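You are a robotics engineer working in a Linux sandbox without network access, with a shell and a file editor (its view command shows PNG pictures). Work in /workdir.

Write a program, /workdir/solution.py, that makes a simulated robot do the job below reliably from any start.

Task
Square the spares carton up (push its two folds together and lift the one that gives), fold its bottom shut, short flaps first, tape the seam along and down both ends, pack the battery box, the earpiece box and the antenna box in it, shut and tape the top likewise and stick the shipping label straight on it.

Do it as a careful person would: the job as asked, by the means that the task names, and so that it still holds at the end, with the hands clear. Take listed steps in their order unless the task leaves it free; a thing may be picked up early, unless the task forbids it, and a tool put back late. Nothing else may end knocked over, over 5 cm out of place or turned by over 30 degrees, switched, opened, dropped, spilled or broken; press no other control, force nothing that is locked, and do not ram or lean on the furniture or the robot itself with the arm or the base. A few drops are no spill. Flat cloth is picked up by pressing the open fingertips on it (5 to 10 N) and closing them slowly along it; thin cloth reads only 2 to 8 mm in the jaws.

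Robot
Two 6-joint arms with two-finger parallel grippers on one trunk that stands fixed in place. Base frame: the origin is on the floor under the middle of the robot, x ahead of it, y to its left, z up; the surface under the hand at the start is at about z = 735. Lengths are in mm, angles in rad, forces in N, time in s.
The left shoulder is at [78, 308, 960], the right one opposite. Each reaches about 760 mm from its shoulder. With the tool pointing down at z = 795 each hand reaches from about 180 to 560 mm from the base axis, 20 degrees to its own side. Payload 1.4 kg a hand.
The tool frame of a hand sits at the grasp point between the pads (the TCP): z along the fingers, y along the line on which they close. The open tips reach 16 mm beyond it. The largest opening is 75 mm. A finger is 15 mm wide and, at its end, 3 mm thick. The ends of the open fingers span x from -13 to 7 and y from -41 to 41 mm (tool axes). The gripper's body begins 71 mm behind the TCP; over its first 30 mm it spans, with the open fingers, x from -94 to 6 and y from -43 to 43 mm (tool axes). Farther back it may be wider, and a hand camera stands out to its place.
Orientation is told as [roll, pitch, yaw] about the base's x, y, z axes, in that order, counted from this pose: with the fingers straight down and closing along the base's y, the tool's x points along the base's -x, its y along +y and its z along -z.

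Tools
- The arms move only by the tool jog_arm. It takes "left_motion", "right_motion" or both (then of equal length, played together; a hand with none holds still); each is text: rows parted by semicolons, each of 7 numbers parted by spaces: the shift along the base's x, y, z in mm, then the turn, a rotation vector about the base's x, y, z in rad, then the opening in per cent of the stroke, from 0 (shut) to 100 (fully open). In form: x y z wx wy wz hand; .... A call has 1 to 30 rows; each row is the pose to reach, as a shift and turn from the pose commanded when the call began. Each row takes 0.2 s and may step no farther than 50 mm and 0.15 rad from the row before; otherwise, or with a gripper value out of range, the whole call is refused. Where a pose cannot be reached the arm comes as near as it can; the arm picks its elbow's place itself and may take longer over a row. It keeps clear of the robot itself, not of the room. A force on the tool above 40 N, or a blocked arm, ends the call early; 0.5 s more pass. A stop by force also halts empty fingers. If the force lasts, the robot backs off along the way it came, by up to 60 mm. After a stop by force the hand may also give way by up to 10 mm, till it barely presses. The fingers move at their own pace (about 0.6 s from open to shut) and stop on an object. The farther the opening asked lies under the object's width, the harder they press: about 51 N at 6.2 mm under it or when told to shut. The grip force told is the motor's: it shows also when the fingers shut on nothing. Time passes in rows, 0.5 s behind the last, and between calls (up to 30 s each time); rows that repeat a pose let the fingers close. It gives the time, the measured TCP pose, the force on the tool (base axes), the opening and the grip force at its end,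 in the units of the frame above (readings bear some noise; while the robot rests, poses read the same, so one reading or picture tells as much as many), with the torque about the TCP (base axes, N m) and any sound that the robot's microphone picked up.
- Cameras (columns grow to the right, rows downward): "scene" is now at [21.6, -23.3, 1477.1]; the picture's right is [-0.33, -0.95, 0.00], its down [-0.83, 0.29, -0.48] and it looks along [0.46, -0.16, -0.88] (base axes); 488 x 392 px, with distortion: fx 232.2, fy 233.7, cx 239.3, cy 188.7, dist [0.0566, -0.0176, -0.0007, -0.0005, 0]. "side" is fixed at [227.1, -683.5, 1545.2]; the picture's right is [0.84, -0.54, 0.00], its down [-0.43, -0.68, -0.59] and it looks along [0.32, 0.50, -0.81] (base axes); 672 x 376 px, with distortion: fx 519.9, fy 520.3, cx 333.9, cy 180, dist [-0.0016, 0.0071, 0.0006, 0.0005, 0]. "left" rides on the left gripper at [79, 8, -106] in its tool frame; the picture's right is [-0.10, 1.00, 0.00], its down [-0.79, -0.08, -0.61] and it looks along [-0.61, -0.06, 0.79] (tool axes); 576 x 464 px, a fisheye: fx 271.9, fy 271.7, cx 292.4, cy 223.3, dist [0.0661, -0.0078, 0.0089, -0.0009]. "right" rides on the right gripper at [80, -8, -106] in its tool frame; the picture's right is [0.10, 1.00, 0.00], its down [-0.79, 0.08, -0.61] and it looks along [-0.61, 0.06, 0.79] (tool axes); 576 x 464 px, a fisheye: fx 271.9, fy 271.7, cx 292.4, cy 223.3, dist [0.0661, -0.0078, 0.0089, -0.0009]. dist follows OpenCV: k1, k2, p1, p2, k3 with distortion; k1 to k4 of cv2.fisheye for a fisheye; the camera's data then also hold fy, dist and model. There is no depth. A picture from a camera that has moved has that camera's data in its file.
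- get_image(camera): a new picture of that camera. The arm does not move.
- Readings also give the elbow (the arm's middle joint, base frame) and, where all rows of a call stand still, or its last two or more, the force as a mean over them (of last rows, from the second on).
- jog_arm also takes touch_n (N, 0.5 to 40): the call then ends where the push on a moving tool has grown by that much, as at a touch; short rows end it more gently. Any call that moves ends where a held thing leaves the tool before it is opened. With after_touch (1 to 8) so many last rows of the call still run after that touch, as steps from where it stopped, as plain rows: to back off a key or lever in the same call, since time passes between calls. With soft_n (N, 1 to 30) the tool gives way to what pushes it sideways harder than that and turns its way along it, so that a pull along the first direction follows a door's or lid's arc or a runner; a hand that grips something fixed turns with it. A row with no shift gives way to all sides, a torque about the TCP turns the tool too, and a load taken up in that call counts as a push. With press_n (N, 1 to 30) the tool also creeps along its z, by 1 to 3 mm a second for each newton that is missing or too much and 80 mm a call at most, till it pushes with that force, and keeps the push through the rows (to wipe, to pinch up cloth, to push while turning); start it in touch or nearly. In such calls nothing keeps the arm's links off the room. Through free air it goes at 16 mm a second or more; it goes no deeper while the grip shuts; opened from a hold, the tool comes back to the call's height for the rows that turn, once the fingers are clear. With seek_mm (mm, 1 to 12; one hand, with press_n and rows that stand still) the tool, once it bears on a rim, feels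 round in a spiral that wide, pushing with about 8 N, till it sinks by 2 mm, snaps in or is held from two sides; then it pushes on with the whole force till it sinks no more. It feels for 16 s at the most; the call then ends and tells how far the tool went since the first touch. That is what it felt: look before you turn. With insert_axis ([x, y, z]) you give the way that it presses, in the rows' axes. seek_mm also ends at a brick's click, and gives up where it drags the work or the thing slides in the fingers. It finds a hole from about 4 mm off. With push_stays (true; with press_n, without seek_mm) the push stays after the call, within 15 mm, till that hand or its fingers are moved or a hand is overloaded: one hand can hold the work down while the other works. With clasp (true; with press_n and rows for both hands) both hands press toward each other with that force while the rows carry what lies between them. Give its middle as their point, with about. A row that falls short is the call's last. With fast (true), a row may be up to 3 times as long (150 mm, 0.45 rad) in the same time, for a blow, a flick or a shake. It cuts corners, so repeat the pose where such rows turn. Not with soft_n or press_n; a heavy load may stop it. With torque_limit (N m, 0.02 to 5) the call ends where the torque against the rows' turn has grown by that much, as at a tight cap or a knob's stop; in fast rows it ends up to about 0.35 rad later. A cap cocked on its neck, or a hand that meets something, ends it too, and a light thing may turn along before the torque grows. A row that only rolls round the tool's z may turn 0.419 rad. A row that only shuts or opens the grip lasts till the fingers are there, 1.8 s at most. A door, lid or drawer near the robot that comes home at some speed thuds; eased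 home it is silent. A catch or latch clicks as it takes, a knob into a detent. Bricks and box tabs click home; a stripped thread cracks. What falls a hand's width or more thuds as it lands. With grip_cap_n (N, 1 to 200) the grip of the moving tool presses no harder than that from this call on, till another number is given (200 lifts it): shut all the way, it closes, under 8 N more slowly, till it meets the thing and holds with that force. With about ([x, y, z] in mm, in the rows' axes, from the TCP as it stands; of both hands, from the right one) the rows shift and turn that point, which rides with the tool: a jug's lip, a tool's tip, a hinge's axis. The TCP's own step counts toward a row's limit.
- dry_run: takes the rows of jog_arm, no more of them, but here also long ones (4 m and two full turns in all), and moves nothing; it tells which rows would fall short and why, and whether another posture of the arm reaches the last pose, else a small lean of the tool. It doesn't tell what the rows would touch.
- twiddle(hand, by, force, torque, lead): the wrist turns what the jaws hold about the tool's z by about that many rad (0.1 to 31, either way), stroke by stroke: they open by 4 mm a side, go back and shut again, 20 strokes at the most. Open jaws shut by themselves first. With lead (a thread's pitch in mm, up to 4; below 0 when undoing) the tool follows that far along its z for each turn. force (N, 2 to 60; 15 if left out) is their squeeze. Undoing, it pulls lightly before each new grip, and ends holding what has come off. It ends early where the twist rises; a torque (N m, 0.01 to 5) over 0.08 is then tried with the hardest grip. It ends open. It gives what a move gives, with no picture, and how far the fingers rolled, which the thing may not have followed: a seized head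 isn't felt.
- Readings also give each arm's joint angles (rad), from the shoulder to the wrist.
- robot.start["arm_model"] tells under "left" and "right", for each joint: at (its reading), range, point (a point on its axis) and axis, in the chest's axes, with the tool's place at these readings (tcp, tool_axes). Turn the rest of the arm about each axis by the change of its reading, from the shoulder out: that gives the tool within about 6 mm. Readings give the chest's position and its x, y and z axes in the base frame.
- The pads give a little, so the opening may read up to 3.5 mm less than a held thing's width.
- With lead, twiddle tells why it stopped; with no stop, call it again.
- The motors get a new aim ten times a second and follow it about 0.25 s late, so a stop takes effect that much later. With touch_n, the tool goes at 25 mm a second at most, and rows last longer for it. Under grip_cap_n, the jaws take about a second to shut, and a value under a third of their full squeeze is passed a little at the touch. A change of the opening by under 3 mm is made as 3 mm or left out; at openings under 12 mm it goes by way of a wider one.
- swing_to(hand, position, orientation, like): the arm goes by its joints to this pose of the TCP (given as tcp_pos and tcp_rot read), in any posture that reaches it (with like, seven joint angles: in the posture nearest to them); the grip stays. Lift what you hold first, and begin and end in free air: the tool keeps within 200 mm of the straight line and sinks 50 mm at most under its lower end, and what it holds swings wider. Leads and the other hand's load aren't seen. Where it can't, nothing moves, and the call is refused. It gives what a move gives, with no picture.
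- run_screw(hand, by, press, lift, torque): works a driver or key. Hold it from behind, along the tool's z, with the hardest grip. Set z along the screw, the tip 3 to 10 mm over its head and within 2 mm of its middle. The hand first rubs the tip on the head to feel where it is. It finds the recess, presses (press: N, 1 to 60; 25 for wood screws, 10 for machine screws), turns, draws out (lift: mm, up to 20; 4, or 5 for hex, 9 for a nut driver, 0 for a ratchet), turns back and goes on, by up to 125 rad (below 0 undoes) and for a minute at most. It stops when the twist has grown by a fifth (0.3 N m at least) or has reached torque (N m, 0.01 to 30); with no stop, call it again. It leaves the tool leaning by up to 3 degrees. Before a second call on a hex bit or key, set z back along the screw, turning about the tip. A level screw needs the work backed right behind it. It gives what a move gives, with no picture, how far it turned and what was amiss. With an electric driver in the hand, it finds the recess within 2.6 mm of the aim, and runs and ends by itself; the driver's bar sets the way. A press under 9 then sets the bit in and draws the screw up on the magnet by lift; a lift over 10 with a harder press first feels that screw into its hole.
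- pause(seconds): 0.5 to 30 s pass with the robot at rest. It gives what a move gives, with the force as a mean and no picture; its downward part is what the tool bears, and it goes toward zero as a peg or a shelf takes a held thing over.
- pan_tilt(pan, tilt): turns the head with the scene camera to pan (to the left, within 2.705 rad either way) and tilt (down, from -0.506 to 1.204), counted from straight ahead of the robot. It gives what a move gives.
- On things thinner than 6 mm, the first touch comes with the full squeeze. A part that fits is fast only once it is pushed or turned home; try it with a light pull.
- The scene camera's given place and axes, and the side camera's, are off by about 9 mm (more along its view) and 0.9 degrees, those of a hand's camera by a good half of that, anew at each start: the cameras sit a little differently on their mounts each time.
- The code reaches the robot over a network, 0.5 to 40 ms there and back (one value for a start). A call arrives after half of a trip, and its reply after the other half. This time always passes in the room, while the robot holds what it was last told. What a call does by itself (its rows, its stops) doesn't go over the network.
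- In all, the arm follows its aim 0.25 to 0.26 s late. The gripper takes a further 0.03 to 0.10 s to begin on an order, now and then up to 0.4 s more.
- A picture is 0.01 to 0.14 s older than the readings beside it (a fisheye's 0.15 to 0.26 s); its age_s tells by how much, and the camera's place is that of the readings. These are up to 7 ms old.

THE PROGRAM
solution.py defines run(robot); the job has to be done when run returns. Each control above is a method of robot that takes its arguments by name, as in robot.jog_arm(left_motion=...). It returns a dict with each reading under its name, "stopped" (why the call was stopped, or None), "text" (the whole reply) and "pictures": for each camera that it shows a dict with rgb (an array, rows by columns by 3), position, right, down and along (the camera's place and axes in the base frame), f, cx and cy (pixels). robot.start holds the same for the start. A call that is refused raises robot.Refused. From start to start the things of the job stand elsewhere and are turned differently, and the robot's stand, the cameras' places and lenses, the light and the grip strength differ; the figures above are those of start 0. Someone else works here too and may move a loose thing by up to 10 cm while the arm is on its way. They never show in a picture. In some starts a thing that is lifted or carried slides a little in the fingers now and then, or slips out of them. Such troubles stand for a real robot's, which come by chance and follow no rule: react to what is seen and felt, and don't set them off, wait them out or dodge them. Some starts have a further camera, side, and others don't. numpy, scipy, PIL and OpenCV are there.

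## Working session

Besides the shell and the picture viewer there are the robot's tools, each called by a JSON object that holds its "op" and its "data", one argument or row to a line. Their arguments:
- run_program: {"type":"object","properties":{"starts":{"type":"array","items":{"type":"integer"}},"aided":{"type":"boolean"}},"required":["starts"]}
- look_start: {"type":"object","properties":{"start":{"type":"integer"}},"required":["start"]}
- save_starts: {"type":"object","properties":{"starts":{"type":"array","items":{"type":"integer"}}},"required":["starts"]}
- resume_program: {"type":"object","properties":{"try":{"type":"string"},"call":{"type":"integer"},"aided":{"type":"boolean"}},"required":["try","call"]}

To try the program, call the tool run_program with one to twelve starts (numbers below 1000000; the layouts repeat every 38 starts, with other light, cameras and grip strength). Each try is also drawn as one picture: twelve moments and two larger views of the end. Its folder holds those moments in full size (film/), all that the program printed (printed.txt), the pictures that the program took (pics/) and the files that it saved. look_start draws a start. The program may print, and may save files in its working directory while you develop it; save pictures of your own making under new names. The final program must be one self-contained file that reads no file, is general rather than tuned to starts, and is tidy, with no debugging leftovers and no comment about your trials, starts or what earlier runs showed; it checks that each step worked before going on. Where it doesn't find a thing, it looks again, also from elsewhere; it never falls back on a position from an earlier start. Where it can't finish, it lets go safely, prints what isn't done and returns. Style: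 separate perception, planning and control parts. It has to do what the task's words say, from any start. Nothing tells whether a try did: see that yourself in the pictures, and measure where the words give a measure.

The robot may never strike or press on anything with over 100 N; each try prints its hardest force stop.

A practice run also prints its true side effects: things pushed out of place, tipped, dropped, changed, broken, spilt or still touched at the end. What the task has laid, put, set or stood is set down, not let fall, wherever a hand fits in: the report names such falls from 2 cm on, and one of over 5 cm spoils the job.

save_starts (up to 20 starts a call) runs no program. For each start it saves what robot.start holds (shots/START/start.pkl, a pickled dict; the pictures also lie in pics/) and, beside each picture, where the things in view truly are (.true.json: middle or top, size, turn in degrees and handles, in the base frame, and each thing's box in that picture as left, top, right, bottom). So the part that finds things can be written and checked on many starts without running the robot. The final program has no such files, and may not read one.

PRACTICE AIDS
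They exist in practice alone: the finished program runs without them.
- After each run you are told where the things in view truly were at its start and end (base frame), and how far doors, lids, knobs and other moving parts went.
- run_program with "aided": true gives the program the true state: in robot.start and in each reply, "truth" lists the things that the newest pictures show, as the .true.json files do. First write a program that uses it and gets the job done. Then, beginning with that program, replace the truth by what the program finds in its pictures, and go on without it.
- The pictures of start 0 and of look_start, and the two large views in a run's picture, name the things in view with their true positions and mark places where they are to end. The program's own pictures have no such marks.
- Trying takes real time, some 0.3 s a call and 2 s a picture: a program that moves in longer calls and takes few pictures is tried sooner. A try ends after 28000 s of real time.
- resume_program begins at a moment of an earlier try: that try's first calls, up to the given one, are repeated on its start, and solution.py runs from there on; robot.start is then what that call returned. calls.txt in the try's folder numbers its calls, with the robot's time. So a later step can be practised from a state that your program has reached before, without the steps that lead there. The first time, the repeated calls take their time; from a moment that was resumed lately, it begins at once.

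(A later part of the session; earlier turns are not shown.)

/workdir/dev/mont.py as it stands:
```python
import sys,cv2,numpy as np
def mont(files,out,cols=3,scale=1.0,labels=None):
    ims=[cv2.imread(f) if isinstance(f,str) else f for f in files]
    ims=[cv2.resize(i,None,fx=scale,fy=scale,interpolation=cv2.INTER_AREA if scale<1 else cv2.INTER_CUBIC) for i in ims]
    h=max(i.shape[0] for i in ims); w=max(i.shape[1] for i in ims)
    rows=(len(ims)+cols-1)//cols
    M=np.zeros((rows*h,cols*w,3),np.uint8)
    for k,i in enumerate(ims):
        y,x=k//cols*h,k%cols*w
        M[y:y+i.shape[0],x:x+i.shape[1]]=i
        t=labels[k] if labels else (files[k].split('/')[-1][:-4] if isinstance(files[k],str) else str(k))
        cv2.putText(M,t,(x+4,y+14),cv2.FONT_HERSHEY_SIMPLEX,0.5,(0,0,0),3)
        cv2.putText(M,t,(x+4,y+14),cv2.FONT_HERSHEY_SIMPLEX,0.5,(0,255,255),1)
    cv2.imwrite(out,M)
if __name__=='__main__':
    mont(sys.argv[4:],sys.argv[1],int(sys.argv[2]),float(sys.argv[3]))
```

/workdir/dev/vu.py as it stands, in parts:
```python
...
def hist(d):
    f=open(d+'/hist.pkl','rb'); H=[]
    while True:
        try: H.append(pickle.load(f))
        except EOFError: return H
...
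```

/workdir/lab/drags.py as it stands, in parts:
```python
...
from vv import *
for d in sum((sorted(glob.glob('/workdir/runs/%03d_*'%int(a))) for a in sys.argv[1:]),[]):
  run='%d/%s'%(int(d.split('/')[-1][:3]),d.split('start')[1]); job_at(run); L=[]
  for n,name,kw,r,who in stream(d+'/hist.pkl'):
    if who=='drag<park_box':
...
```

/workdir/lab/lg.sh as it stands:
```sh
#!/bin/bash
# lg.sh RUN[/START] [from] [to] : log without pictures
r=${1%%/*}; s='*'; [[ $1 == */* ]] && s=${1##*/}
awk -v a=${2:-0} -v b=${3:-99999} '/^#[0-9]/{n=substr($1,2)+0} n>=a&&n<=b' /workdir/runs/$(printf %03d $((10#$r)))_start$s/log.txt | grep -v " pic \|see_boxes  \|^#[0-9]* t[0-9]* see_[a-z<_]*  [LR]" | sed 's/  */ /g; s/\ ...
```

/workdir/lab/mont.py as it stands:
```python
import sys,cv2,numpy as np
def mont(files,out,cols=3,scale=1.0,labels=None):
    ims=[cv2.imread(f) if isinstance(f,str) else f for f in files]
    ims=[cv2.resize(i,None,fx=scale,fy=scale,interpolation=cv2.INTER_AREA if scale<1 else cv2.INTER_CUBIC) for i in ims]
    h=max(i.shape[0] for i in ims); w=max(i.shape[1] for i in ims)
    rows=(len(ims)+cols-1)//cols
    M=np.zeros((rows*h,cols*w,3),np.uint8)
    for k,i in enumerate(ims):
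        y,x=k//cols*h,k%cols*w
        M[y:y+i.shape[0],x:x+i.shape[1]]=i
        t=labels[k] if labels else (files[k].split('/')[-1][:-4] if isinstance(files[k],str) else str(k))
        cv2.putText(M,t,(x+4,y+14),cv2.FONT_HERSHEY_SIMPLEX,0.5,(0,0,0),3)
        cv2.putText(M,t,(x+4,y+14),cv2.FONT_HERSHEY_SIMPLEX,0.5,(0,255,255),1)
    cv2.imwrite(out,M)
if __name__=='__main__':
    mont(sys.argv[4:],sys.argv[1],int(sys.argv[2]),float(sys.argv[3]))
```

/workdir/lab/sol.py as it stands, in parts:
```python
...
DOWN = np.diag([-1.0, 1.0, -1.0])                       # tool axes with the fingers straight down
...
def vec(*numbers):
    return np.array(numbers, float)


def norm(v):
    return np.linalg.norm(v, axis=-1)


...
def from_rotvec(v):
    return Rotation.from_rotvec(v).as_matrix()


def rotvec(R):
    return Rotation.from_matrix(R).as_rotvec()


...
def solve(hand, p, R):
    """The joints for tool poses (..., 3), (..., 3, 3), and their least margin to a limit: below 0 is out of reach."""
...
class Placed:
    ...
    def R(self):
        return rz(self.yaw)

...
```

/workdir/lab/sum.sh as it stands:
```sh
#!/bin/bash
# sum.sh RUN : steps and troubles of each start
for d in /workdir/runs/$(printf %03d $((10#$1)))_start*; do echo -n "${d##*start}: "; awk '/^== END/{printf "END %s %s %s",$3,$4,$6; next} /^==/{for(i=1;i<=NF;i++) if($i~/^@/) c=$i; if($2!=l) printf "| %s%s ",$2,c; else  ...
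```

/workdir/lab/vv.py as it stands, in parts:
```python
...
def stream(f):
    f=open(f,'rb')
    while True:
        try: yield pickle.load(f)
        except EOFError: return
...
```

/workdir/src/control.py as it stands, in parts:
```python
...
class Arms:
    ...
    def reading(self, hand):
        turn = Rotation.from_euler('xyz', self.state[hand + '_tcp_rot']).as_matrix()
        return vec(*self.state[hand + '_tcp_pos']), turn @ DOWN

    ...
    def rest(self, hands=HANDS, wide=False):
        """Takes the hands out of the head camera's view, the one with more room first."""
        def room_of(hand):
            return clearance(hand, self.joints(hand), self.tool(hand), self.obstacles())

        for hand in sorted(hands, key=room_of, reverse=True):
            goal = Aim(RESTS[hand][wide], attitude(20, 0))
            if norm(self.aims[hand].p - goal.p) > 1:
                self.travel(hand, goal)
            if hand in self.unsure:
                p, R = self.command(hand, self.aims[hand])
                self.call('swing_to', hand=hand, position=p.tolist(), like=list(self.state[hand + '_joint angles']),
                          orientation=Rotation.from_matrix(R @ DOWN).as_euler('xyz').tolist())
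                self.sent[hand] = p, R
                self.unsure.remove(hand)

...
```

{"op": "run_program", "data": {
  "starts": [0,2,3,5,6,18,27,7],
  "aided": true
}}

```text
start 0: the program ran to its end; ended at 732 s after 383 calls; force stops 0; side effects: none; picture: runs/096_start0/film.png
truly, at the start (base frame, mm): battery box middle [464.0, -25.0, 749.0], turned 2.0 degrees; spares carton inside top [455.0, -195.0, 823.0], turned -90.0 degrees; earpiece box middle [484.0, 137.0, 751.0], turned 156.0 degrees; antenna box middle [388.0, 114.0, 748.0], turned -113.0 degrees; shipping label middle [650.0, 50.0, 810.0], turned -90.0 degrees; spares carton left bottom flap middle [410.0, -160.0, 744.0], turned to 0.0 degrees (shut 90.0, open 0.0); spares carton front bottom flap middle [406.0, -195.0, 737.0], turned to 0.0 degrees (shut 90.0, open 0.0); spares carton left wall middle [500.0, -160.0, 744.0], turned to 2.0 degrees (shut 90.0, open 0.0); spares carton back bottom flap middle [406.0, -365.0, 747.0], turned to 0.0 degrees (shut 90.0, open 0.0); spares carton right bottom flap middle [410.0, -400.0, 740.0], turned to -0.0 degrees (shut 90.0, open 0.0); spares carton back wall middle [500.0, -365.0, 747.0], turned to 178.0 degrees (shut 90.0, open 0.0); spares carton left top flap middle [590.0, -160.0, 744.0], turned to 0.0 degrees (shut 90.0, open 0.0); spares carton front top flap middle [594.0, -195.0, 737.0], turned to 0.0 degrees (shut 90.0, open 0.0); spares carton right wall middle [500.0, -400.0, 740.0], turned to 2.0 degrees (shut 90.0, open 0.0); spares carton back top flap middle [594.0, -365.0, 747.0], turned to 0.0 degrees (shut 90.0, open 0.0)
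truly, at the end (base frame, mm): spares carton middle [335.0, -169.0, 871.0], turned -57.0 degrees; battery box middle [537.0, 85.0, 749.0], turned -28.0 degrees; spares carton inside top [407.0, -122.0, 916.0], turned -57.0 degrees; earpiece box middle [591.0, 149.0, 751.0], turned 166.0 degrees; antenna box middle [388.0, 114.0, 748.0], turned -113.0 degrees; shipping label middle [650.0, 50.0, 810.0], turned -90.0 degrees; red tape gun middle [433.0, -629.0, 764.0], turned 39.0 degrees; spares carton right wall middle [476.0, -226.0, 871.0], turned to 87.7 degrees (shut 90.0, open 0.0); spares carton right bottom flap middle [454.0, -189.0, 919.0], turned to 88.9 degrees (shut 90.0, open 0.0); spares carton front bottom flap middle [364.0, -150.0, 948.0], turned to 53.3 degrees (shut 90.0, open 0.0); spares carton right top flap middle [476.0, -226.0, 782.0], turned to 0.0 degrees (shut 90.0, open 0.0); spares carton front top flap middle [335.0, -169.0, 778.0], turned to 0.4 degrees (shut 90.0, open 0.0); spares carton left wall middle [342.0, -23.0, 871.0], turned to 87.7 degrees (shut 90.0, open 0.0); spares carton left bottom flap middle [365.0, -60.0, 919.0], turned to 89.3 degrees (shut 90.0, open 0.0)
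truly, parts that move: spares carton left bottom flap turns from 90 (shut) to 0 (open) degrees: 0 at the start, -0.9 to 147.1 on the way, 89.3 at the end; spares carton front bottom flap turns from 90 (shut) to 0 (open) degrees: 0 at the start, -0.3 to 90.3 on the way, 53.3 at the end; spares carton left wall turns from 90 (shut) to 0 (open) degrees: 2 at the start, 2 to 135 on the way, 87.7 at the end; spares carton back bottom flap turns from 90 (shut) to 0 (open) degrees: 0 at the start, -10.4 to 90.3 on the way, 53.1 at the end; spares carton right bottom flap turns from 90 (shut) to 0 (open) degrees: -0 at the start, -0 to 144.8 on the way, 88.9 at the end; spares carton back wall turns from 90 (shut) to 0 (open) degrees: 178 at the start, 45 to 178 on the way, 92.3 at the end; spares carton left top flap turns from 90 (shut) to 0 (open) degrees: 0 at the start, 0 to 0 on the way, -0 at the end; spares carton front top flap turns from 90 (shut) to 0 (open) degrees: 0 at the start, -2.4 to 4.1 on the way, 0.4 at the end
#107 Trouble: the earpiece box is not between the fingers.
#202 Trouble: the right hand cannot reach [ 418. -116. 1006.].
#219 Trouble: the back flap does not give.

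start 2: the program ran to its end; ended at 321 s after 170 calls; force stops 0; side effects: none; picture: runs/096_start2/film.png
truly, at the start (base frame, mm): spares carton middle [469.0, -236.0, 737.0], turned -99.0 degrees; battery box middle [399.0, -10.0, 749.0], turned -22.0 degrees; spares carton inside top [425.0, -229.0, 823.0], turned -99.0 degrees; earpiece box middle [375.0, 135.0, 751.0], turned -84.0 degrees; antenna box middle [530.0, -31.0, 748.0], turned -146.0 degrees; shipping label middle [665.0, 59.0, 810.0], turned -88.0 degrees; spares carton front bottom flap middle [377.0, -221.0, 737.0], turned to 0.0 degrees (shut 90.0, open 0.0); spares carton left bottom flap middle [386.0, -187.0, 744.0], turned to 0.0 degrees (shut 90.0, open 0.0); spares carton back bottom flap middle [350.0, -389.0, 747.0], turned to 0.0 degrees (shut 90.0, open 0.0); spares carton right bottom flap middle [348.0, -424.0, 740.0], turned to -0.0 degrees (shut 90.0, open 0.0); spares carton left wall middle [475.0, -201.0, 744.0], turned to 2.0 degrees (shut 90.0, open 0.0); spares carton back wall middle [442.0, -403.0, 747.0], turned to 178.0 degrees (shut 90.0, open 0.0); spares carton right wall middle [437.0, -438.0, 740.0], turned to 2.0 degrees (shut 90.0, open 0.0); spares carton left top flap middle [564.0, -215.0, 744.0], turned to 0.0 degrees (shut 90.0, open 0.0); spares carton front top flap middle [562.0, -251.0, 737.0], turned to 0.0 degrees (shut 90.0, open 0.0); spares carton back top flap middle [535.0, -418.0, 747.0], turned to 0.0 degrees (shut 90.0, open 0.0)
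truly, at the end (base frame, mm): spares carton middle [382.0, -222.0, 871.0], turned -54.0 degrees; battery box middle [545.0, 73.0, 749.0], turned -21.0 degrees; spares carton inside top [452.0, -172.0, 916.0], turned -54.0 degrees; earpiece box middle [375.0, 135.0, 751.0], turned -84.0 degrees; antenna box middle [502.0, 160.0, 748.0], turned -155.0 degrees; shipping label middle [665.0, 59.0, 810.0], turned -88.0 degrees; red tape gun middle [468.0, -677.0, 764.0], turned 14.0 degrees; spares carton front bottom flap middle [382.0, -222.0, 965.0], turned to 0.0 degrees (shut 90.0, open 0.0); spares carton right bottom flap middle [496.0, -234.0, 918.0], turned to 90.0 degrees (shut 90.0, open 0.0); spares carton right wall middle [523.0, -269.0, 871.0], turned to 91.1 degrees (shut 90.0, open 0.0); spares carton front top flap middle [382.0, -222.0, 778.0], turned to 0.3 degrees (shut 90.0, open 0.0); spares carton right top flap middle [522.0, -269.0, 782.0], turned to 0.0 degrees (shut 90.0, open 0.0)
truly, parts that move: spares carton front bottom flap turns from 90 (shut) to 0 (open) degrees: 0 at the start, 0 to 0.1 on the way, 0 at the end; spares carton left bottom flap turns from 90 (shut) to 0 (open) degrees: 0 at the start, 0 to 0 on the way, -0 at the end; spares carton back bottom flap turns from 90 (shut) to 0 (open) degrees: 0 at the start, -11.4 to 1.6 on the way, 1.5 at the end; spares carton right bottom flap turns from 90 (shut) to 0 (open) degrees: -0 at the start, -0 to 148.2 on the way, 90 at the end; spares carton left wall turns from 90 (shut) to 0 (open) degrees: 2 at the start, 2 to 135 on the way, 91.1 at the end; spares carton back wall turns from 90 (shut) to 0 (open) degrees: 178 at the start, 45 to 178 on the way, 88.9 at the end;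 spares carton right wall turns from 90 (shut) to 0 (open) degrees: 2 at the start, 2 to 135 on the way, 91.1 at the end; spares carton left top flap turns from 90 (shut) to 0 (open) degrees: 0 at the start, 0 to 0 on the way, 0 at the end
#167 Trouble: the right arm has no room to fold a short flap.
#168 Trouble: the right arm has no room to fold a short flap.
#169 Trouble: the right arm has no room to fold a short flap.

start 3: the program ran to its end; ended at 608 s after 329 calls; force stops 0; side effects: ship carton front bottom is still touched; picture: runs/096_start3/film.png
truly, at the start (base frame, mm): spares carton middle [537.0, -185.0, 737.0], turned -95.0 degrees; battery box middle [631.0, -2.0, 749.0], turned 3.0 degrees; spares carton inside top [492.0, -181.0, 823.0], turned -95.0 degrees; earpiece box middle [654.0, 159.0, 751.0], turned -179.0 degrees; antenna box middle [502.0, 131.0, 748.0], turned 165.0 degrees; shipping label middle [776.0, 73.0, 810.0], turned -72.0 degrees; spares carton left bottom flap middle [450.0, -142.0, 744.0], turned to 0.0 degrees (shut 90.0, open 0.0); spares carton front bottom flap middle [443.0, -177.0, 737.0], turned to 0.0 degrees (shut 90.0, open 0.0); spares carton back bottom flap middle [429.0, -346.0, 747.0], turned to 0.0 degrees (shut 90.0, open 0.0); spares carton left wall middle [540.0, -150.0, 744.0], turned to 2.0 degrees (shut 90.0, open 0.0); spares carton right bottom flap middle [430.0, -381.0, 740.0], turned to -0.0 degrees (shut 90.0, open 0.0); spares carton back wall middle [523.0, -354.0, 747.0], turned to 178.0 degrees (shut 90.0, open 0.0); spares carton right wall middle [520.0, -389.0, 740.0], turned to 2.0 degrees (shut 90.0, open 0.0); spares carton left top flap middle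 [630.0, -157.0, 744.0], turned to 0.0 degrees (shut 90.0, open 0.0); spares carton front top flap middle [630.0, -192.0, 737.0], turned to 0.0 degrees (shut 90.0, open 0.0)
truly, at the end (base frame, mm): spares carton middle [381.0, -124.0, 871.0], turned -65.0 degrees; battery box middle [459.0, 155.0, 749.0], turned 32.0 degrees; earpiece box middle [639.0, 182.0, 751.0], turned 151.0 degrees; antenna box middle [592.0, 146.0, 748.0], turned 136.0 degrees; shipping label middle [776.0, 73.0, 810.0], turned -72.0 degrees; spares carton left bottom flap middle [427.0, -20.0, 919.0], turned to 88.9 degrees (shut 90.0, open 0.0); spares carton back bottom flap middle [510.0, -72.0, 948.0], turned to 53.1 degrees (shut 90.0, open 0.0); spares carton right bottom flap middle [495.0, -162.0, 917.0], turned to 91.1 degrees (shut 90.0, open 0.0); spares carton front bottom flap middle [412.0, -110.0, 948.0], turned to 52.7 degrees (shut 90.0, open 0.0); spares carton right wall middle [512.0, -202.0, 871.0], turned to 87.7 degrees (shut 90.0, open 0.0); spares carton left wall middle [410.0, 20.0, 871.0], turned to 87.7 degrees (shut 90.0, open 0.0); spares carton back wall middle [541.0, -58.0, 871.0], turned to 92.3 degrees (shut 90.0, open 0.0); spares carton right top flap middle [512.0, -202.0, 782.0], turned to 0.0 degrees (shut 90.0, open 0.0); spares carton front top flap middle [381.0, -124.0, 778.0], turned to 0.4 degrees (shut 90.0, open 0.0); spares carton left top flap middle [411.0, 19.0, 782.0], turned to 1.3 degrees (shut 90.0, open 0.0); spares carton back top flap middle [540.0, -58.0, 778.0], turned to 1.5 degrees (shut 90.0, open 0.0)
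truly, parts that move: spares carton left bottom flap turns from 90 (shut) to 0 (open) degrees: 0 at the start, 0 to 142.3 on the way, 88.9 at the end; spares carton front bottom flap turns from 90 (shut) to 0 (open) degrees: 0 at the start, -0.3 to 90.3 on the way, 52.7 at the end; spares carton back bottom flap turns from 90 (shut) to 0 (open) degrees: 0 at the start, -10.1 to 90.3 on the way, 53.1 at the end; spares carton left wall turns from 90 (shut) to 0 (open) degrees: 2 at the start, 2 to 135 on the way, 87.7 at the end; spares carton right bottom flap turns from 90 (shut) to 0 (open) degrees: -0 at the start, -0 to 151.2 on the way, 91.1 at the end; spares carton back wall turns from 90 (shut) to 0 (open) degrees: 178 at the start, 45 to 178 on the way, 92.3 at the end; spares carton right wall turns from 90 (shut) to 0 (open) degrees: 2 at the start, 2 to 135 on the way, 87.7 at the end; spares carton left top flap turns from 90 (shut) to 0 (open) degrees: 0 at the start, 0 to 3.7 on the way, 1.3 at the end
#78 Trouble: the gun is not where it was.
#133 Trouble: the carton is not where it was.
#258 Trouble: a move ended early: stopped in row 5 (left hand): the arm was blocked (hand on so

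start 5: the program ran to its end; ended at 590 s after 348 calls; force stops 0; side effects: none; picture: runs/096_start5/film.png
truly, at the start (base frame, mm): spares carton middle [450.0, -145.0, 737.0], turned -90.0 degrees; battery box middle [317.0, 175.0, 749.0], turned -114.0 degrees; spares carton inside top [405.0, -145.0, 823.0], turned -90.0 degrees; earpiece box middle [499.0, 41.0, 751.0], turned -142.0 degrees; antenna box middle [459.0, 160.0, 748.0], turned 20.0 degrees; shipping label middle [600.0, 100.0, 810.0], turned -90.0 degrees; spares carton left bottom flap middle [360.0, -110.0, 744.0], turned to 0.0 degrees (shut 90.0, open 0.0); spares carton front bottom flap middle [356.0, -145.0, 737.0], turned to 0.0 degrees (shut 90.0, open 0.0); spares carton left wall middle [450.0, -110.0, 744.0], turned to 2.0 degrees (shut 90.0, open 0.0); spares carton back bottom flap middle [356.0, -315.0, 747.0], turned to 0.0 degrees (shut 90.0, open 0.0); spares carton left top flap middle [540.0, -110.0, 744.0], turned to 0.0 degrees (shut 90.0, open 0.0); spares carton back wall middle [450.0, -315.0, 747.0], turned to 178.0 degrees (shut 90.0, open 0.0); spares carton right bottom flap middle [360.0, -350.0, 740.0], turned to -0.0 degrees (shut 90.0, open 0.0); spares carton front top flap middle [544.0, -145.0, 737.0], turned to 0.0 degrees (shut 90.0, open 0.0); label feeder middle [626.0, 100.0, 772.0], turned -90.0 degrees; spares carton right wall middle [450.0, -350.0, 740.0], turned to 2.0 degrees (shut 90.0, open 0.0)
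truly, at the end (base frame, mm): spares carton middle [385.0, -214.0, 871.0], turned -49.0 degrees; battery box middle [317.0, 175.0, 749.0], turned -114.0 degrees; spares carton inside top [450.0, -156.0, 916.0], turned -49.0 degrees; earpiece box middle [516.0, 122.0, 751.0], turned 157.0 degrees; antenna box middle [463.0, 211.0, 748.0], turned 19.0 degrees; shipping label middle [600.0, 100.0, 810.0], turned -90.0 degrees; red tape gun middle [404.0, -642.0, 782.0], turned 45.0 degrees; spares carton front bottom flap middle [411.0, -191.0, 948.0], turned to 53.2 degrees (shut 90.0, open 0.0); spares carton right bottom flap middle [506.0, -217.0, 919.0], turned to 88.9 degrees (shut 90.0, open 0.0); spares carton right wall middle [533.0, -250.0, 871.0], turned to 87.7 degrees (shut 90.0, open 0.0); spares carton front top flap middle [386.0, -213.0, 778.0], turned to 0.7 degrees (shut 90.0, open 0.0); spares carton right top flap middle [533.0, -250.0, 782.0], turned to 0.0 degrees (shut 90.0, open 0.0)
truly, parts that move: spares carton left bottom flap turns from 90 (shut) to 0 (open) degrees: 0 at the start, -0.7 to 147 on the way, 89.1 at the end; spares carton front bottom flap turns from 90 (shut) to 0 (open) degrees: 0 at the start, -0.1 to 90.3 on the way, 53.2 at the end; spares carton left wall turns from 90 (shut) to 0 (open) degrees: 2 at the start, 2 to 135 on the way, 87.7 at the end; spares carton back bottom flap turns from 90 (shut) to 0 (open) degrees: 0 at the start, -9.1 to 90.4 on the way, 53.1 at the end; spares carton left top flap turns from 90 (shut) to 0 (open) degrees: 0 at the start, 0 to 0 on the way, -0 at the end; spares carton back wall turns from 90 (shut) to 0 (open) degrees: 178 at the start, 45 to 178 on the way, 92.3 at the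 end; spares carton right bottom flap turns from 90 (shut) to 0 (open) degrees: -0 at the start, -0 to 144.2 on the way, 88.9 at the end; spares carton front top flap turns from 90 (shut) to 0 (open) degrees: 0 at the start, -2.5 to 2.5 on the way, 0.7 at the end
#217 Trouble: a move ended early: stopped in row 5 (left hand): the arm was blocked (hand on so
#244 Trouble: a move ended early: stopped in row 5 (left hand): the arm was blocked (hand on so
#265 Trouble: the tape gun's handle is not between the fingers.

start 6: the program ran to its end; ended at 542 s after 284 calls; force stops 0; side effects: none; picture: runs/096_start6/film.png
truly, at the start (base frame, mm): spares carton middle [471.0, -204.0, 737.0], turned -91.0 degrees; battery box middle [416.0, 49.0, 749.0], turned 176.0 degrees; spares carton inside top [427.0, -203.0, 823.0], turned -91.0 degrees; earpiece box middle [546.0, -18.0, 751.0], turned 176.0 degrees; antenna box middle [567.0, 146.0, 748.0], turned -29.0 degrees; shipping label middle [679.0, 94.0, 810.0], turned -89.0 degrees; spares carton left bottom flap middle [382.0, -167.0, 744.0], turned to 0.0 degrees (shut 90.0, open 0.0); spares carton front bottom flap middle [377.0, -202.0, 737.0], turned to 0.0 degrees (shut 90.0, open 0.0); spares carton left wall middle [472.0, -169.0, 744.0], turned to 2.0 degrees (shut 90.0, open 0.0); spares carton back bottom flap middle [374.0, -372.0, 747.0], turned to 0.0 degrees (shut 90.0, open 0.0); spares carton back wall middle [468.0, -374.0, 747.0], turned to 178.0 degrees (shut 90.0, open 0.0); spares carton right bottom flap middle [377.0, -407.0, 740.0], turned to -0.0 degrees (shut 90.0, open 0.0); spares carton left top flap middle [562.0, -171.0, 744.0], turned to 0.0 degrees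 (shut 90.0, open 0.0); spares carton front top flap middle [565.0, -206.0, 737.0], turned to 0.0 degrees (shut 90.0, open 0.0); spares carton right wall middle [467.0, -409.0, 740.0], turned to 2.0 degrees (shut 90.0, open 0.0); spares carton back top flap middle [561.0, -376.0, 747.0], turned to 0.0 degrees (shut 90.0, open 0.0)
truly, at the end (base frame, mm): spares carton middle [448.0, -181.0, 871.0], turned -26.0 degrees; battery box middle [356.0, 119.0, 749.0], turned 116.0 degrees; spares carton inside top [486.0, -103.0, 916.0], turned -26.0 degrees; earpiece box middle [459.0, 125.0, 751.0], turned 118.0 degrees; antenna box middle [567.0, 146.0, 748.0], turned -29.0 degrees; shipping label middle [679.0, 94.0, 810.0], turned -89.0 degrees; red tape gun middle [416.0, -623.0, 764.0], turned 37.0 degrees; spares carton front bottom flap middle [463.0, -150.0, 948.0], turned to 53.2 degrees (shut 90.0, open 0.0); spares carton front top flap middle [448.0, -181.0, 778.0], turned to 0.4 degrees (shut 90.0, open 0.0); spares carton left wall middle [377.0, -51.0, 871.0], turned to 89.0 degrees (shut 90.0, open 0.0)
truly, parts that move: spares carton left bottom flap turns from 90 (shut) to 0 (open) degrees: 0 at the start, -1.5 to 146.1 on the way, 88.6 at the end; spares carton front bottom flap turns from 90 (shut) to 0 (open) degrees: 0 at the start, -0.1 to 90.3 on the way, 53.2 at the end; spares carton left wall turns from 90 (shut) to 0 (open) degrees: 2 at the start, 2 to 135 on the way, 89 at the end; spares carton back bottom flap turns from 90 (shut) to 0 (open) degrees: 0 at the start, -10.3 to 90.3 on the way, 53.1 at the end; spares carton back wall turns from 90 (shut) to 0 (open) degrees: 178 at the start, 45 to 178 on the way, 91 at the end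; spares carton right bottom flap turns from 90 (shut) to 0 (open) degrees: -0 at the start, -0 to 143 on the way, 88.2 at the end; spares carton left top flap turns from 90 (shut) to 0 (open) degrees: 0 at the start, -0.1 to 0 on the way, -0.1 at the end; spares carton front top flap turns from 90 (shut) to 0 (open) degrees: 0 at the start, -6.6 to 3.3 on the way, 0.4 at the end
#201 Trouble: a move ended early: stopped in row 5 (left hand): the arm was blocked (hand on so
#228 Trouble: a move ended early: stopped in row 5 (left hand): the arm was blocked (hand on so
#247 Trouble: the carton is not where it was.

start 18: the program ran to its end; ended at 689 s after 358 calls; force stops 0; side effects: none; picture: runs/096_start18/film.png
truly, at the start (base frame, mm): spares carton middle [515.0, -261.0, 737.0], turned -92.0 degrees; battery box middle [454.0, -61.0, 749.0], turned -18.0 degrees; spares carton inside top [471.0, -259.0, 823.0], turned -92.0 degrees; earpiece box middle [604.0, -65.0, 751.0], turned -56.0 degrees; antenna box middle [442.0, 84.0, 748.0], turned 110.0 degrees; shipping label middle [718.0, 52.0, 810.0], turned -73.0 degrees; spares carton left bottom flap middle [426.0, -223.0, 744.0], turned to 0.0 degrees (shut 90.0, open 0.0); spares carton front bottom flap middle [421.0, -258.0, 737.0], turned to 0.0 degrees (shut 90.0, open 0.0); spares carton left wall middle [516.0, -226.0, 744.0], turned to 2.0 degrees (shut 90.0, open 0.0); spares carton back bottom flap middle [417.0, -428.0, 747.0], turned to 0.0 degrees (shut 90.0, open 0.0); spares carton right bottom flap middle [419.0, -463.0, 740.0], turned to -0.0 degrees (shut 90.0, open 0.0); spares carton back wall middle [510.0, -430.0, 747.0], turned to 178.0 degrees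 (shut 90.0, open 0.0); spares carton left top flap middle [606.0, -228.0, 744.0], turned to 0.0 degrees (shut 90.0, open 0.0); spares carton front top flap middle [609.0, -263.0, 737.0], turned to 0.0 degrees (shut 90.0, open 0.0); spares carton right wall middle [509.0, -466.0, 740.0], turned to 2.0 degrees (shut 90.0, open 0.0); spares carton back top flap middle [604.0, -433.0, 747.0], turned to 0.0 degrees (shut 90.0, open 0.0)
truly, at the end (base frame, mm): spares carton middle [370.0, -156.0, 871.0], turned -50.0 degrees; battery box middle [564.0, 21.0, 749.0], turned -34.0 degrees; spares carton inside top [437.0, -100.0, 916.0], turned -50.0 degrees; earpiece box middle [595.0, 125.0, 751.0], turned -31.0 degrees; antenna box middle [501.0, 126.0, 748.0], turned 140.0 degrees; shipping label middle [718.0, 52.0, 810.0], turned -73.0 degrees; red tape gun middle [448.0, -623.0, 764.0], turned 33.0 degrees; spares carton left wall middle [359.0, -7.0, 871.0], turned to 89.4 degrees (shut 90.0, open 0.0); spares carton front bottom flap middle [396.0, -133.0, 948.0], turned to 52.9 degrees (shut 90.0, open 0.0); spares carton right wall middle [515.0, -194.0, 871.0], turned to 89.4 degrees (shut 90.0, open 0.0); spares carton left bottom flap middle [387.0, -40.0, 920.0], turned to 87.9 degrees (shut 90.0, open 0.0); spares carton front top flap middle [370.0, -155.0, 778.0], turned to 0.4 degrees (shut 90.0, open 0.0); spares carton right bottom flap middle [488.0, -161.0, 920.0], turned to 87.9 degrees (shut 90.0, open 0.0); spares carton left top flap middle [360.0, -8.0, 782.0], turned to 1.4 degrees (shut 90.0, open 0.0)
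truly, parts that move: spares carton left bottom flap turns from 90 (shut) to 0 (open) degrees: 0 at the start, 0 to 141.2 on the way, 87.9 at the end; spares carton front bottom flap turns from 90 (shut) to 0 (open) degrees: 0 at the start, -0.1 to 90.3 on the way, 52.9 at the end; spares carton left wall turns from 90 (shut) to 0 (open) degrees: 2 at the start, 2 to 135 on the way, 89.4 at the end; spares carton back bottom flap turns from 90 (shut) to 0 (open) degrees: 0 at the start, -10.4 to 90.3 on the way, 52.7 at the end; spares carton right bottom flap turns from 90 (shut) to 0 (open) degrees: -0 at the start, -0 to 143.5 on the way, 87.9 at the end; spares carton back wall turns from 90 (shut) to 0 (open) degrees: 178 at the start, 45 to 178 on the way, 90.6 at the end; spares carton left top flap turns from 90 (shut) to 0 (open) degrees: 0 at the start, 0 to 1.4 on the way, 1.4 at the end; spares carton front top flap turns from 90 (shut) to 0 (open) degrees: 0 at the start, -2.8 to 3.6 on the way, 0.4 at the end
#94 Trouble: the earpiece box is not between the fingers.
#291 Trouble: a move ended early: stopped in row 5 (left hand): the arm was blocked (hand on so
#318 Trouble: a move ended early: stopped in row 5 (left hand): the arm was blocked (hand on so

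start 27: the program ran to its end; ended at 602 s after 337 calls; force stops 2, the hardest at 40 N; side effects: none; picture: runs/096_start27/film.png
truly, at the start (base frame, mm): spares carton middle [400.0, -195.0, 737.0], turned -90.0 degrees; battery box middle [413.0, -3.0, 749.0], turned -147.0 degrees; spares carton inside top [355.0, -195.0, 823.0], turned -90.0 degrees; earpiece box middle [492.0, 173.0, 751.0], turned 6.0 degrees; antenna box middle [275.0, 130.0, 748.0], turned -44.0 degrees; shipping label middle [550.0, 50.0, 810.0], turned -90.0 degrees; spares carton left bottom flap middle [310.0, -160.0, 744.0], turned to 0.0 degrees (shut 90.0, open 0.0); spares carton front bottom flap middle [306.0, -195.0, 737.0], turned to 0.0 degrees (shut 90.0, open 0.0); spares carton left wall middle [400.0, -160.0, 744.0], turned to 2.0 degrees (shut 90.0, open 0.0); spares carton back bottom flap middle [306.0, -365.0, 747.0], turned to 0.0 degrees (shut 90.0, open 0.0); spares carton left top flap middle [490.0, -160.0, 744.0], turned to 0.0 degrees (shut 90.0, open 0.0); spares carton front top flap middle [494.0, -195.0, 737.0], turned to 0.0 degrees (shut 90.0, open 0.0); spares carton back wall middle [400.0, -365.0, 747.0], turned to 178.0 degrees (shut 90.0, open 0.0); spares carton right bottom flap middle [310.0, -400.0, 740.0], turned to -0.0 degrees (shut 90.0, open 0.0); spares carton right wall middle [400.0, -400.0, 740.0], turned to 2.0 degrees (shut 90.0, open 0.0); spares carton back top flap middle [494.0, -365.0, 747.0], turned to 0.0 degrees (shut 90.0, open 0.0)
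truly, at the end (base frame, mm): spares carton middle [402.0, -325.0, 871.0], turned -30.0 degrees; battery box middle [398.0, 140.0, 749.0], turned -147.0 degrees; spares carton inside top [445.0, -250.0, 916.0], turned -30.0 degrees; earpiece box middle [520.0, 173.0, 751.0], turned 37.0 degrees; antenna box middle [275.0, 130.0, 748.0], turned -44.0 degrees; shipping label middle [550.0, 50.0, 810.0], turned -90.0 degrees; red tape gun middle [369.0, -657.0, 764.0], turned 38.0 degrees; spares carton front bottom flap middle [424.0, -288.0, 922.0], turned to 90.3 degrees (shut 90.0, open 0.0); spares carton front top flap middle [402.0, -325.0, 778.0], turned to 0.2 degrees (shut 90.0, open 0.0); spares carton right bottom flap middle [513.0, -289.0, 918.0], turned to 90.4 degrees (shut 90.0, open 0.0); spares carton left bottom flap middle [377.0, -211.0, 918.0], turned to 90.3 degrees (shut 90.0, open 0.0); spares carton right wall middle [551.0, -310.0, 871.0], turned to 90.2 degrees (shut 90.0, open 0.0); spares carton back bottom flap middle [466.0, -212.0, 922.0], turned to 90.3 degrees (shut 90.0, open 0.0); spares carton left wall middle [339.0, -189.0, 871.0], turned to 90.2 degrees (shut 90.0, open 0.0); spares carton right top flap middle [551.0, -311.0, 782.0], turned to 0.0 degrees (shut 90.0, open 0.0); spares carton left top flap middle [339.0, -189.0, 782.0], turned to 0.1 degrees (shut 90.0, open 0.0)
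truly, parts that move: spares carton left bottom flap turns from 90 (shut) to 0 (open) degrees: 0 at the start, 0 to 147.6 on the way, 90.3 at the end; spares carton front bottom flap turns from 90 (shut) to 0 (open) degrees: 0 at the start, -0.2 to 90.3 on the way, 90.3 at the end; spares carton left wall turns from 90 (shut) to 0 (open) degrees: 2 at the start, 2 to 135 on the way, 90.2 at the end; spares carton back bottom flap turns from 90 (shut) to 0 (open) degrees: 0 at the start, -10.2 to 90.3 on the way, 90.3 at the end; spares carton left top flap turns from 90 (shut) to 0 (open) degrees: 0 at the start, 0 to 0.1 on the way, 0.1 at the end; spares carton front top flap turns from 90 (shut) to 0 (open) degrees: 0 at the start, -2.8 to 3.3 on the way, 0.2 at the end; spares carton back wall turns from 90 (shut) to 0 (open) degrees: 178 at the start, 45 to 178 on the way, 89.8 at the end; spares carton right bottom flap turns from 90 (shut) to 0 (open) degrees: -0 at the start, -0 to 149.1 on the way, 90.4 at the end
#128 Trouble: a move ended early: stopped in row 2 (left hand): the force on the tool passed it
#163 Trouble: a move ended early: stopped in row 2 (left hand): the force on the tool passed it
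#232 Trouble: the right hand cannot reach [ 434. -103. 1006.].

start 7: the program ran to its end; ended at 541 s after 285 calls; force stops 0; side effects: ship carton back bottom is still touched; ship carton front bottom is still touched; ship gun is still touched; picture: runs/096_start7/film.png
truly, at the start (base frame, mm): spares carton middle [516.0, -115.0, 737.0], turned -98.0 degrees; battery box middle [405.0, 62.0, 749.0], turned -1.0 degrees; spares carton inside top [472.0, -109.0, 823.0], turned -98.0 degrees; earpiece box middle [508.0, 115.0, 751.0], turned -28.0 degrees; antenna box middle [386.0, 197.0, 748.0], turned 42.0 degrees; shipping label middle [688.0, 81.0, 810.0], turned -109.0 degrees; spares carton front bottom flap middle [423.0, -103.0, 737.0], turned to 0.0 degrees (shut 90.0, open 0.0); spares carton back bottom flap middle [401.0, -271.0, 747.0], turned to 0.0 degrees (shut 90.0, open 0.0); spares carton left bottom flap middle [431.0, -69.0, 744.0], turned to 0.0 degrees (shut 90.0, open 0.0); spares carton back wall middle [494.0, -284.0, 747.0], turned to 178.0 degrees (shut 90.0, open 0.0); spares carton left wall middle [521.0, -80.0, 744.0], turned to 2.0 degrees (shut 90.0, open 0.0); spares carton front top flap middle [609.0, -128.0, 737.0], turned to 0.0 degrees (shut 90.0, open 0.0); spares carton back top flap middle [587.0, -296.0, 747.0], turned to 0.0 degrees (shut 90.0, open 0.0); spares carton left top flap middle [610.0, -92.0, 744.0], turned to 0.0 degrees (shut 90.0, open 0.0)
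truly, at the end (base frame, mm): spares carton middle [452.0, -207.0, 871.0], turned -31.0 degrees; battery box middle [493.0, 166.0, 749.0], turned 29.0 degrees; spares carton inside top [497.0, -133.0, 916.0], turned -31.0 degrees; earpiece box middle [579.0, 97.0, 751.0], turned -28.0 degrees; antenna box middle [386.0, 197.0, 748.0], turned 42.0 degrees; shipping label middle [688.0, 81.0, 810.0], turned -109.0 degrees; spares carton left bottom flap middle [431.0, -94.0, 919.0], turned to 88.8 degrees (shut 90.0, open 0.0); red tape gun middle [437.0, -610.0, 789.0], turned 44.0 degrees; spares carton front bottom flap middle [471.0, -175.0, 944.0], turned to 59.1 degrees (shut 90.0, open 0.0); spares carton left wall middle [395.0, -70.0, 871.0], turned to 88.5 degrees (shut 90.0, open 0.0); spares carton back bottom flap middle [525.0, -95.0, 938.0], turned to 68.0 degrees (shut 90.0, open 0.0); spares carton back wall middle [546.0, -61.0, 871.0], turned to 91.5 degrees (shut 90.0, open 0.0); spares carton left top flap middle [395.0, -70.0, 782.0], turned to -0.1 degrees (shut 90.0, open 0.0); spares carton front top flap middle [452.0, -206.0, 778.0], turned to 0.5 degrees (shut 90.0, open 0.0); spares carton back top flap middle [546.0, -61.0, 778.0], turned to 0.3 degrees (shut 90.0, open 0.0); label feeder middle [713.0, 72.0, 772.0], turned -109.0 degrees
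truly, parts that move: spares carton front bottom flap turns from 90 (shut) to 0 (open) degrees: 0 at the start, -0.2 to 90.3 on the way, 59.1 at the end; spares carton back bottom flap turns from 90 (shut) to 0 (open) degrees: 0 at the start, -11.2 to 90.3 on the way, 68 at the end; spares carton left bottom flap turns from 90 (shut) to 0 (open) degrees: 0 at the start, -1.2 to 145.3 on the way, 88.8 at the end; spares carton back wall turns from 90 (shut) to 0 (open) degrees: 178 at the start, 45 to 178 on the way, 91.5 at the end; spares carton left wall turns from 90 (shut) to 0 (open) degrees: 2 at the start, 2 to 135 on the way, 88.5 at the end; spares carton front top flap turns from 90 (shut) to 0 (open) degrees: 0 at the start, -4.9 to 4 on the way, 0.5 at the end; spares carton back top flap turns from 90 (shut) to 0 (open) degrees: 0 at the start, -4 to 5 on the way, 0.3 at the end; spares carton left top flap turns from 90 (shut) to 0 (open) degrees: 0 at the start, -0.1 to 0 on the way, -0.1 at the end
#217 Trouble: a move ended early: stopped in row 5 (left hand): the arm was blocked (hand on so
#244 Trouble: a move ended early: stopped in row 5 (left hand): the arm was blocked (hand on so
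#284 Trouble: a move ended early: stopped in row 5 (left hand): the arm was blocked (hand on so
```

```bash
cd /workdir; lab/sum.sh 96 | sed 's/a move ended early: stopped in row/STOP/g; s/ (left hand): the arm was blocked[^]]*//g' | cut -c1-620; grep -h "STOP" runs/096_start7/log.txt | head -1 | cut -c1-600; W=200 lab/lg.sh 96/7 213 218; W=200 lab/lg.sh 94/4 | grep hold_seam
```

```text
0: @0 | 1@66 @75 | 2@77 @87 @98 [the earpiece box is not between the fingers.] @110 @125 @141 @172 | 3@175 @182 | 4@184 @193 [the right hand cannot reach [ 418. -116. 1006.].] @205 @213 [the back flap does not give.] @222 @230 @238 @246 @254 @264 @274 | 5@276 [STOP 5] @300 [the tape gun's handle is not between the fingers.] @314 [STOP 5] @340 [STOP 5] @367 [the carton is not where it was.] [Not done: tape the bottom; turn the carton over; pack the boxes; fold ] END @382 t729 real836
18: @0 | 1@66 @74 @84 | 2@86 [the earpiece box is not between the fingers.] @97 @108 @119 @130 @141 @156 @187 @206 | 3@209 @216 | 4@218 @227 @237 @245 @255 @265 | 5@267 @278 [STOP 5] @303 [STOP 5] @330 [the carton is not where it was.] @343 [the carton is not where it was.] [Not done: tape the bottom; turn the carton over; pack the boxes; fold ] END @357 t686 real768
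2: @0 | 1@66 @75 | 2@77 @87 @98 @113 @144 | 3@147 @154 | 4@156 @165 [the right arm has no room to fold a short flap.] @167 [the right arm has no room to fold a short flap.] @168 [the right arm has no room to fold a short flap.] END @169 t318 real392
27: @0 | 1@66 @75 | 2@77 @87 @98 @113 [STOP 2 (left hand): the force on the too] @134 @152 [STOP 2 (left hand): the force on the too] @169 @202 | 3@205 @212 | 4@214 @223 [the right hand cannot reach [ 434. -103. 1006.].] @235 @243 @253 [the fingertips slipped off the back flap.] @264 @274 | 5@276 @329 [the right arm has no room to look at the tape.] @332 [the right arm has no room to look at the tape.] @334 [the right arm has no room to look at the tape.] END @336 t598 real748
3: @0 | 1@66 @74 [the gun is not where it was.] @82 @91 | 2@93 @103 @114 @125 [the carton is not where it was.] @139 @154 @185 | 3@188 @195 | 4@197 @206 @216 @224 @234 @244 | 5@246 [STOP 5] @270 [STOP 5] @297 [the carton is not where it was.] @310 [the carton is not where it was.] @322 [the carton is not where it was.] END @328 t605 real669
5: @0 | 1@66 @75 | 2@77 @87 @98 @113 @144 | 3@147 @154 | 4@156 @165 @175 @183 @193 @203 | 5@205 [STOP 5] @229 [STOP 5] @256 [the tape gun's handle is not between the fingers.] @269 [FALLBACK gun] [FALLBACK gun] [the gun is not where it was.] @304 [FALLBACK gun] [FALLBACK gun] [the tape gun's handle is not between the fingers.] [a move ended early: right hand out of reach, approached as far as the ] [Not done: tape the bottom; turn the carton over; pack the boxes; fold ] END @347 t588 real659
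6: @0 | 1@66 @75 | 2@77 @87 @98 @128 | 3@131 @138 | 4@140 @149 @159 @167 @177 @187 | 5@189 [STOP 5] @213 [STOP 5] @240 [the carton is not where it was.] @253 [the carton is not where it was.] @265 [the fingertips slipped off the carton.] [Not done: tape the bottom; turn the carton over; pack the boxes; fold ] END @283 t540 real617
7: @0 | 1@66 @75 | 2@77 @87 @98 @113 @144 | 3@147 @154 | 4@156 @165 @175 @183 @193 @203 | 5@205 [STOP 5] @229 [STOP 5] @256 @270 [STOP 5] END @284 t538 real649
#217 t435 hold_seam<tape  L[ 426 -122  958] F[-3  4  4] w75.0 STOP stopped in row 5 (left hand): the arm was blocked (hand on something outside); the commanded pose is now the measured one {'stopped in row 5 (left hand)': 'the arm was blocked (hand on something outside); the commanded pose is now the measured one'} | 489 -174 -40.0 B sk-2.3 LRFB 89 89 59 65
#213 t426 tape R[415 -660 845] F[-4 9 -6] w21.8 
#214 t431 hold_seam L[418 -113 1008] F[0 2 1] w75.0 | 488 -170 -40.0 B sk-2.3 LRFB 89 89 53 53
#216 t432 hold_seam L[419 -115 940] F[2 -2 8] w75.0 | 488 -171 -41.0 B sk-2.3 LRFB 90 90 80 82
#217 t435 hold_seam L[426 -122 958] F[-3 4 4] w75.0 STOP stopped in row 5 (left hand): the arm was blocked (hand on something outside); the commanded pose is now the measured one {'stopped in row 5 (l
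!! Trouble: a move ended early: stopped in row 5 (left hand): the arm was blocked (hand on something outside); the commanded pose is now the measured one.
#218 t436 put_gun_back R[406 -664 843] F[7 -9 -5] w21.8 | 489 -173 -40.0 B sk-2.3 LRFB 89 89 59 65
#219 t400 hold_seam L[400 -114 1025] F[-3 5 -2] w75.0 | 482 -160 -38.0 B sk2.1 LRFB 89 91 53 40
#221 t402 hold_seam L[396 -105 940] F[0 2 20] w75.0 | 482 -160 -38.0 B sk2.0 LRFB 90 91 90 87
#425 t821 hold_seam L[407 -100 943] F[-2 4 1] w75.0 | 482 -153 -43.0 U sk2.0 LRFB 93 93 53 44
#427 t824 hold_seam L[397 -94 856] F[0 0 19] w75.0 | 482 -153 -43.0 U sk2.0 LRFB 93 93 90 89
```

```bash
cd /workdir && export OMP_NUM_THREADS=1 PYTHONPATH=$PYTHONPATH:lab:tmp && cat > lab/lag.py <<'E'
"""lag.py RUN: calls with the largest gap between command and reading"""
from vv import *
out=[]
for d in sum((sorted(glob.glob('/workdir/runs/%03d_*'%int(a))) for a in sys.argv[1:]),[]):
  run=d.split('/')[-1]; sent={}; prev=None
  rd=lambda r,h:(vec(*r[h+'_tcp_pos']),Rotation.from_euler('xyz',r[h+'_tcp_rot']).as_matrix()@DOWN)
  for n,name,kw,r,who in stream(d+'/hist.pkl'):
    if name=='swing_to': sent[kw['hand']]=(vec(*kw['position']),Rotation.from_euler('xyz',kw['orientation']).as_matrix()@DOWN)
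    if name=='jog_arm':
      for h in list(sent):
        if h+'_motion' in kw:
          v=vec(*map(float,kw[h+'_motion'].split(';')[-1].split())); p,R=sent[h]=(sent[h][0]+v[:3],from_rotvec(v[3:6])@sent[h][1]); m=rd(prev if r['stopped'] else r,h)
          dq=solve(h,p,R)[0]-solve(h,*m)[0]
          if not r['stopped'] or 'blocked' in r['stopped']: out.append((norm(p-m[0]),norm(rotvec(R@m[1].T)),abs(dq).max(),abs(dq).argmin(),run[1:].replace('_start','/'),n,who.split('<')[0],'STOP'*bool(r['stopped'])))
          if r['stopped'] or any('out of reach' in k for k in r): del sent[h]
      prev=r
for o in sorted(out,reverse=True)[:24]: print('%.0f %.2f q%.2f j%d'%o[:4],*o[4:],end='; ')
E
python3 lab/lag.py 94 96
```

```text
246 0.79 q0.49 j0 96/6 201 hold_seam STOP; 245 0.80 q0.50 j5 96/7 217 hold_seam STOP; 244 0.78 q0.49 j0 96/5 217 hold_seam STOP; 244 0.78 q0.48 j0 96/0 288 hold_seam STOP; 244 0.79 q0.49 j0 96/18 291 hold_seam STOP; 243 0.78 q0.48 j0 96/3 258 hold_seam STOP; 243 0.78 q0.49 j0 96/0 328 hold_seam STOP; 239 0.79 q0.49 j0 96/6 228 hold_seam STOP; 238 0.78 q0.49 j0 96/5 244 hold_seam STOP; 237 0.77 q0.47 j5 96/3 285 hold_seam STOP; 236 0.77 q0.48 j5 96/7 244 hold_seam STOP; 235 0.77 q0.48 j0 96/0 355 hold_seam STOP; 233 0.78 q0.49 j0 96/18 318 hold_seam STOP; 231 0.76 q0.46 j5 96/7 284 hold_seam STOP; 212 0.69 q0.40 j0 96/27 288 hold_seam ; 190 0.60 q0.35 j5 96/27 311 run ; 181 0.58 q0.33 j0 94/27 265 hold_seam ; 177 0.55 q0.33 j0 94/4 427 hold_seam ; 175 0.56 q0.33 j0 94/4 221 hold_seam ; 170 0.56 q0.32 j0 94/27 319 hold_seam ; 170 0.49 q0.27 j5 94/0 204 fold_long_flap ; 155 0.57 q0.36 j1 96/18 170 raise_wall ; 155 0.56 q0.36 j1 96/18 171 raise_wall ; 153 0.56 q0.36 j1 96/18 172 raise_wall ; 
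```

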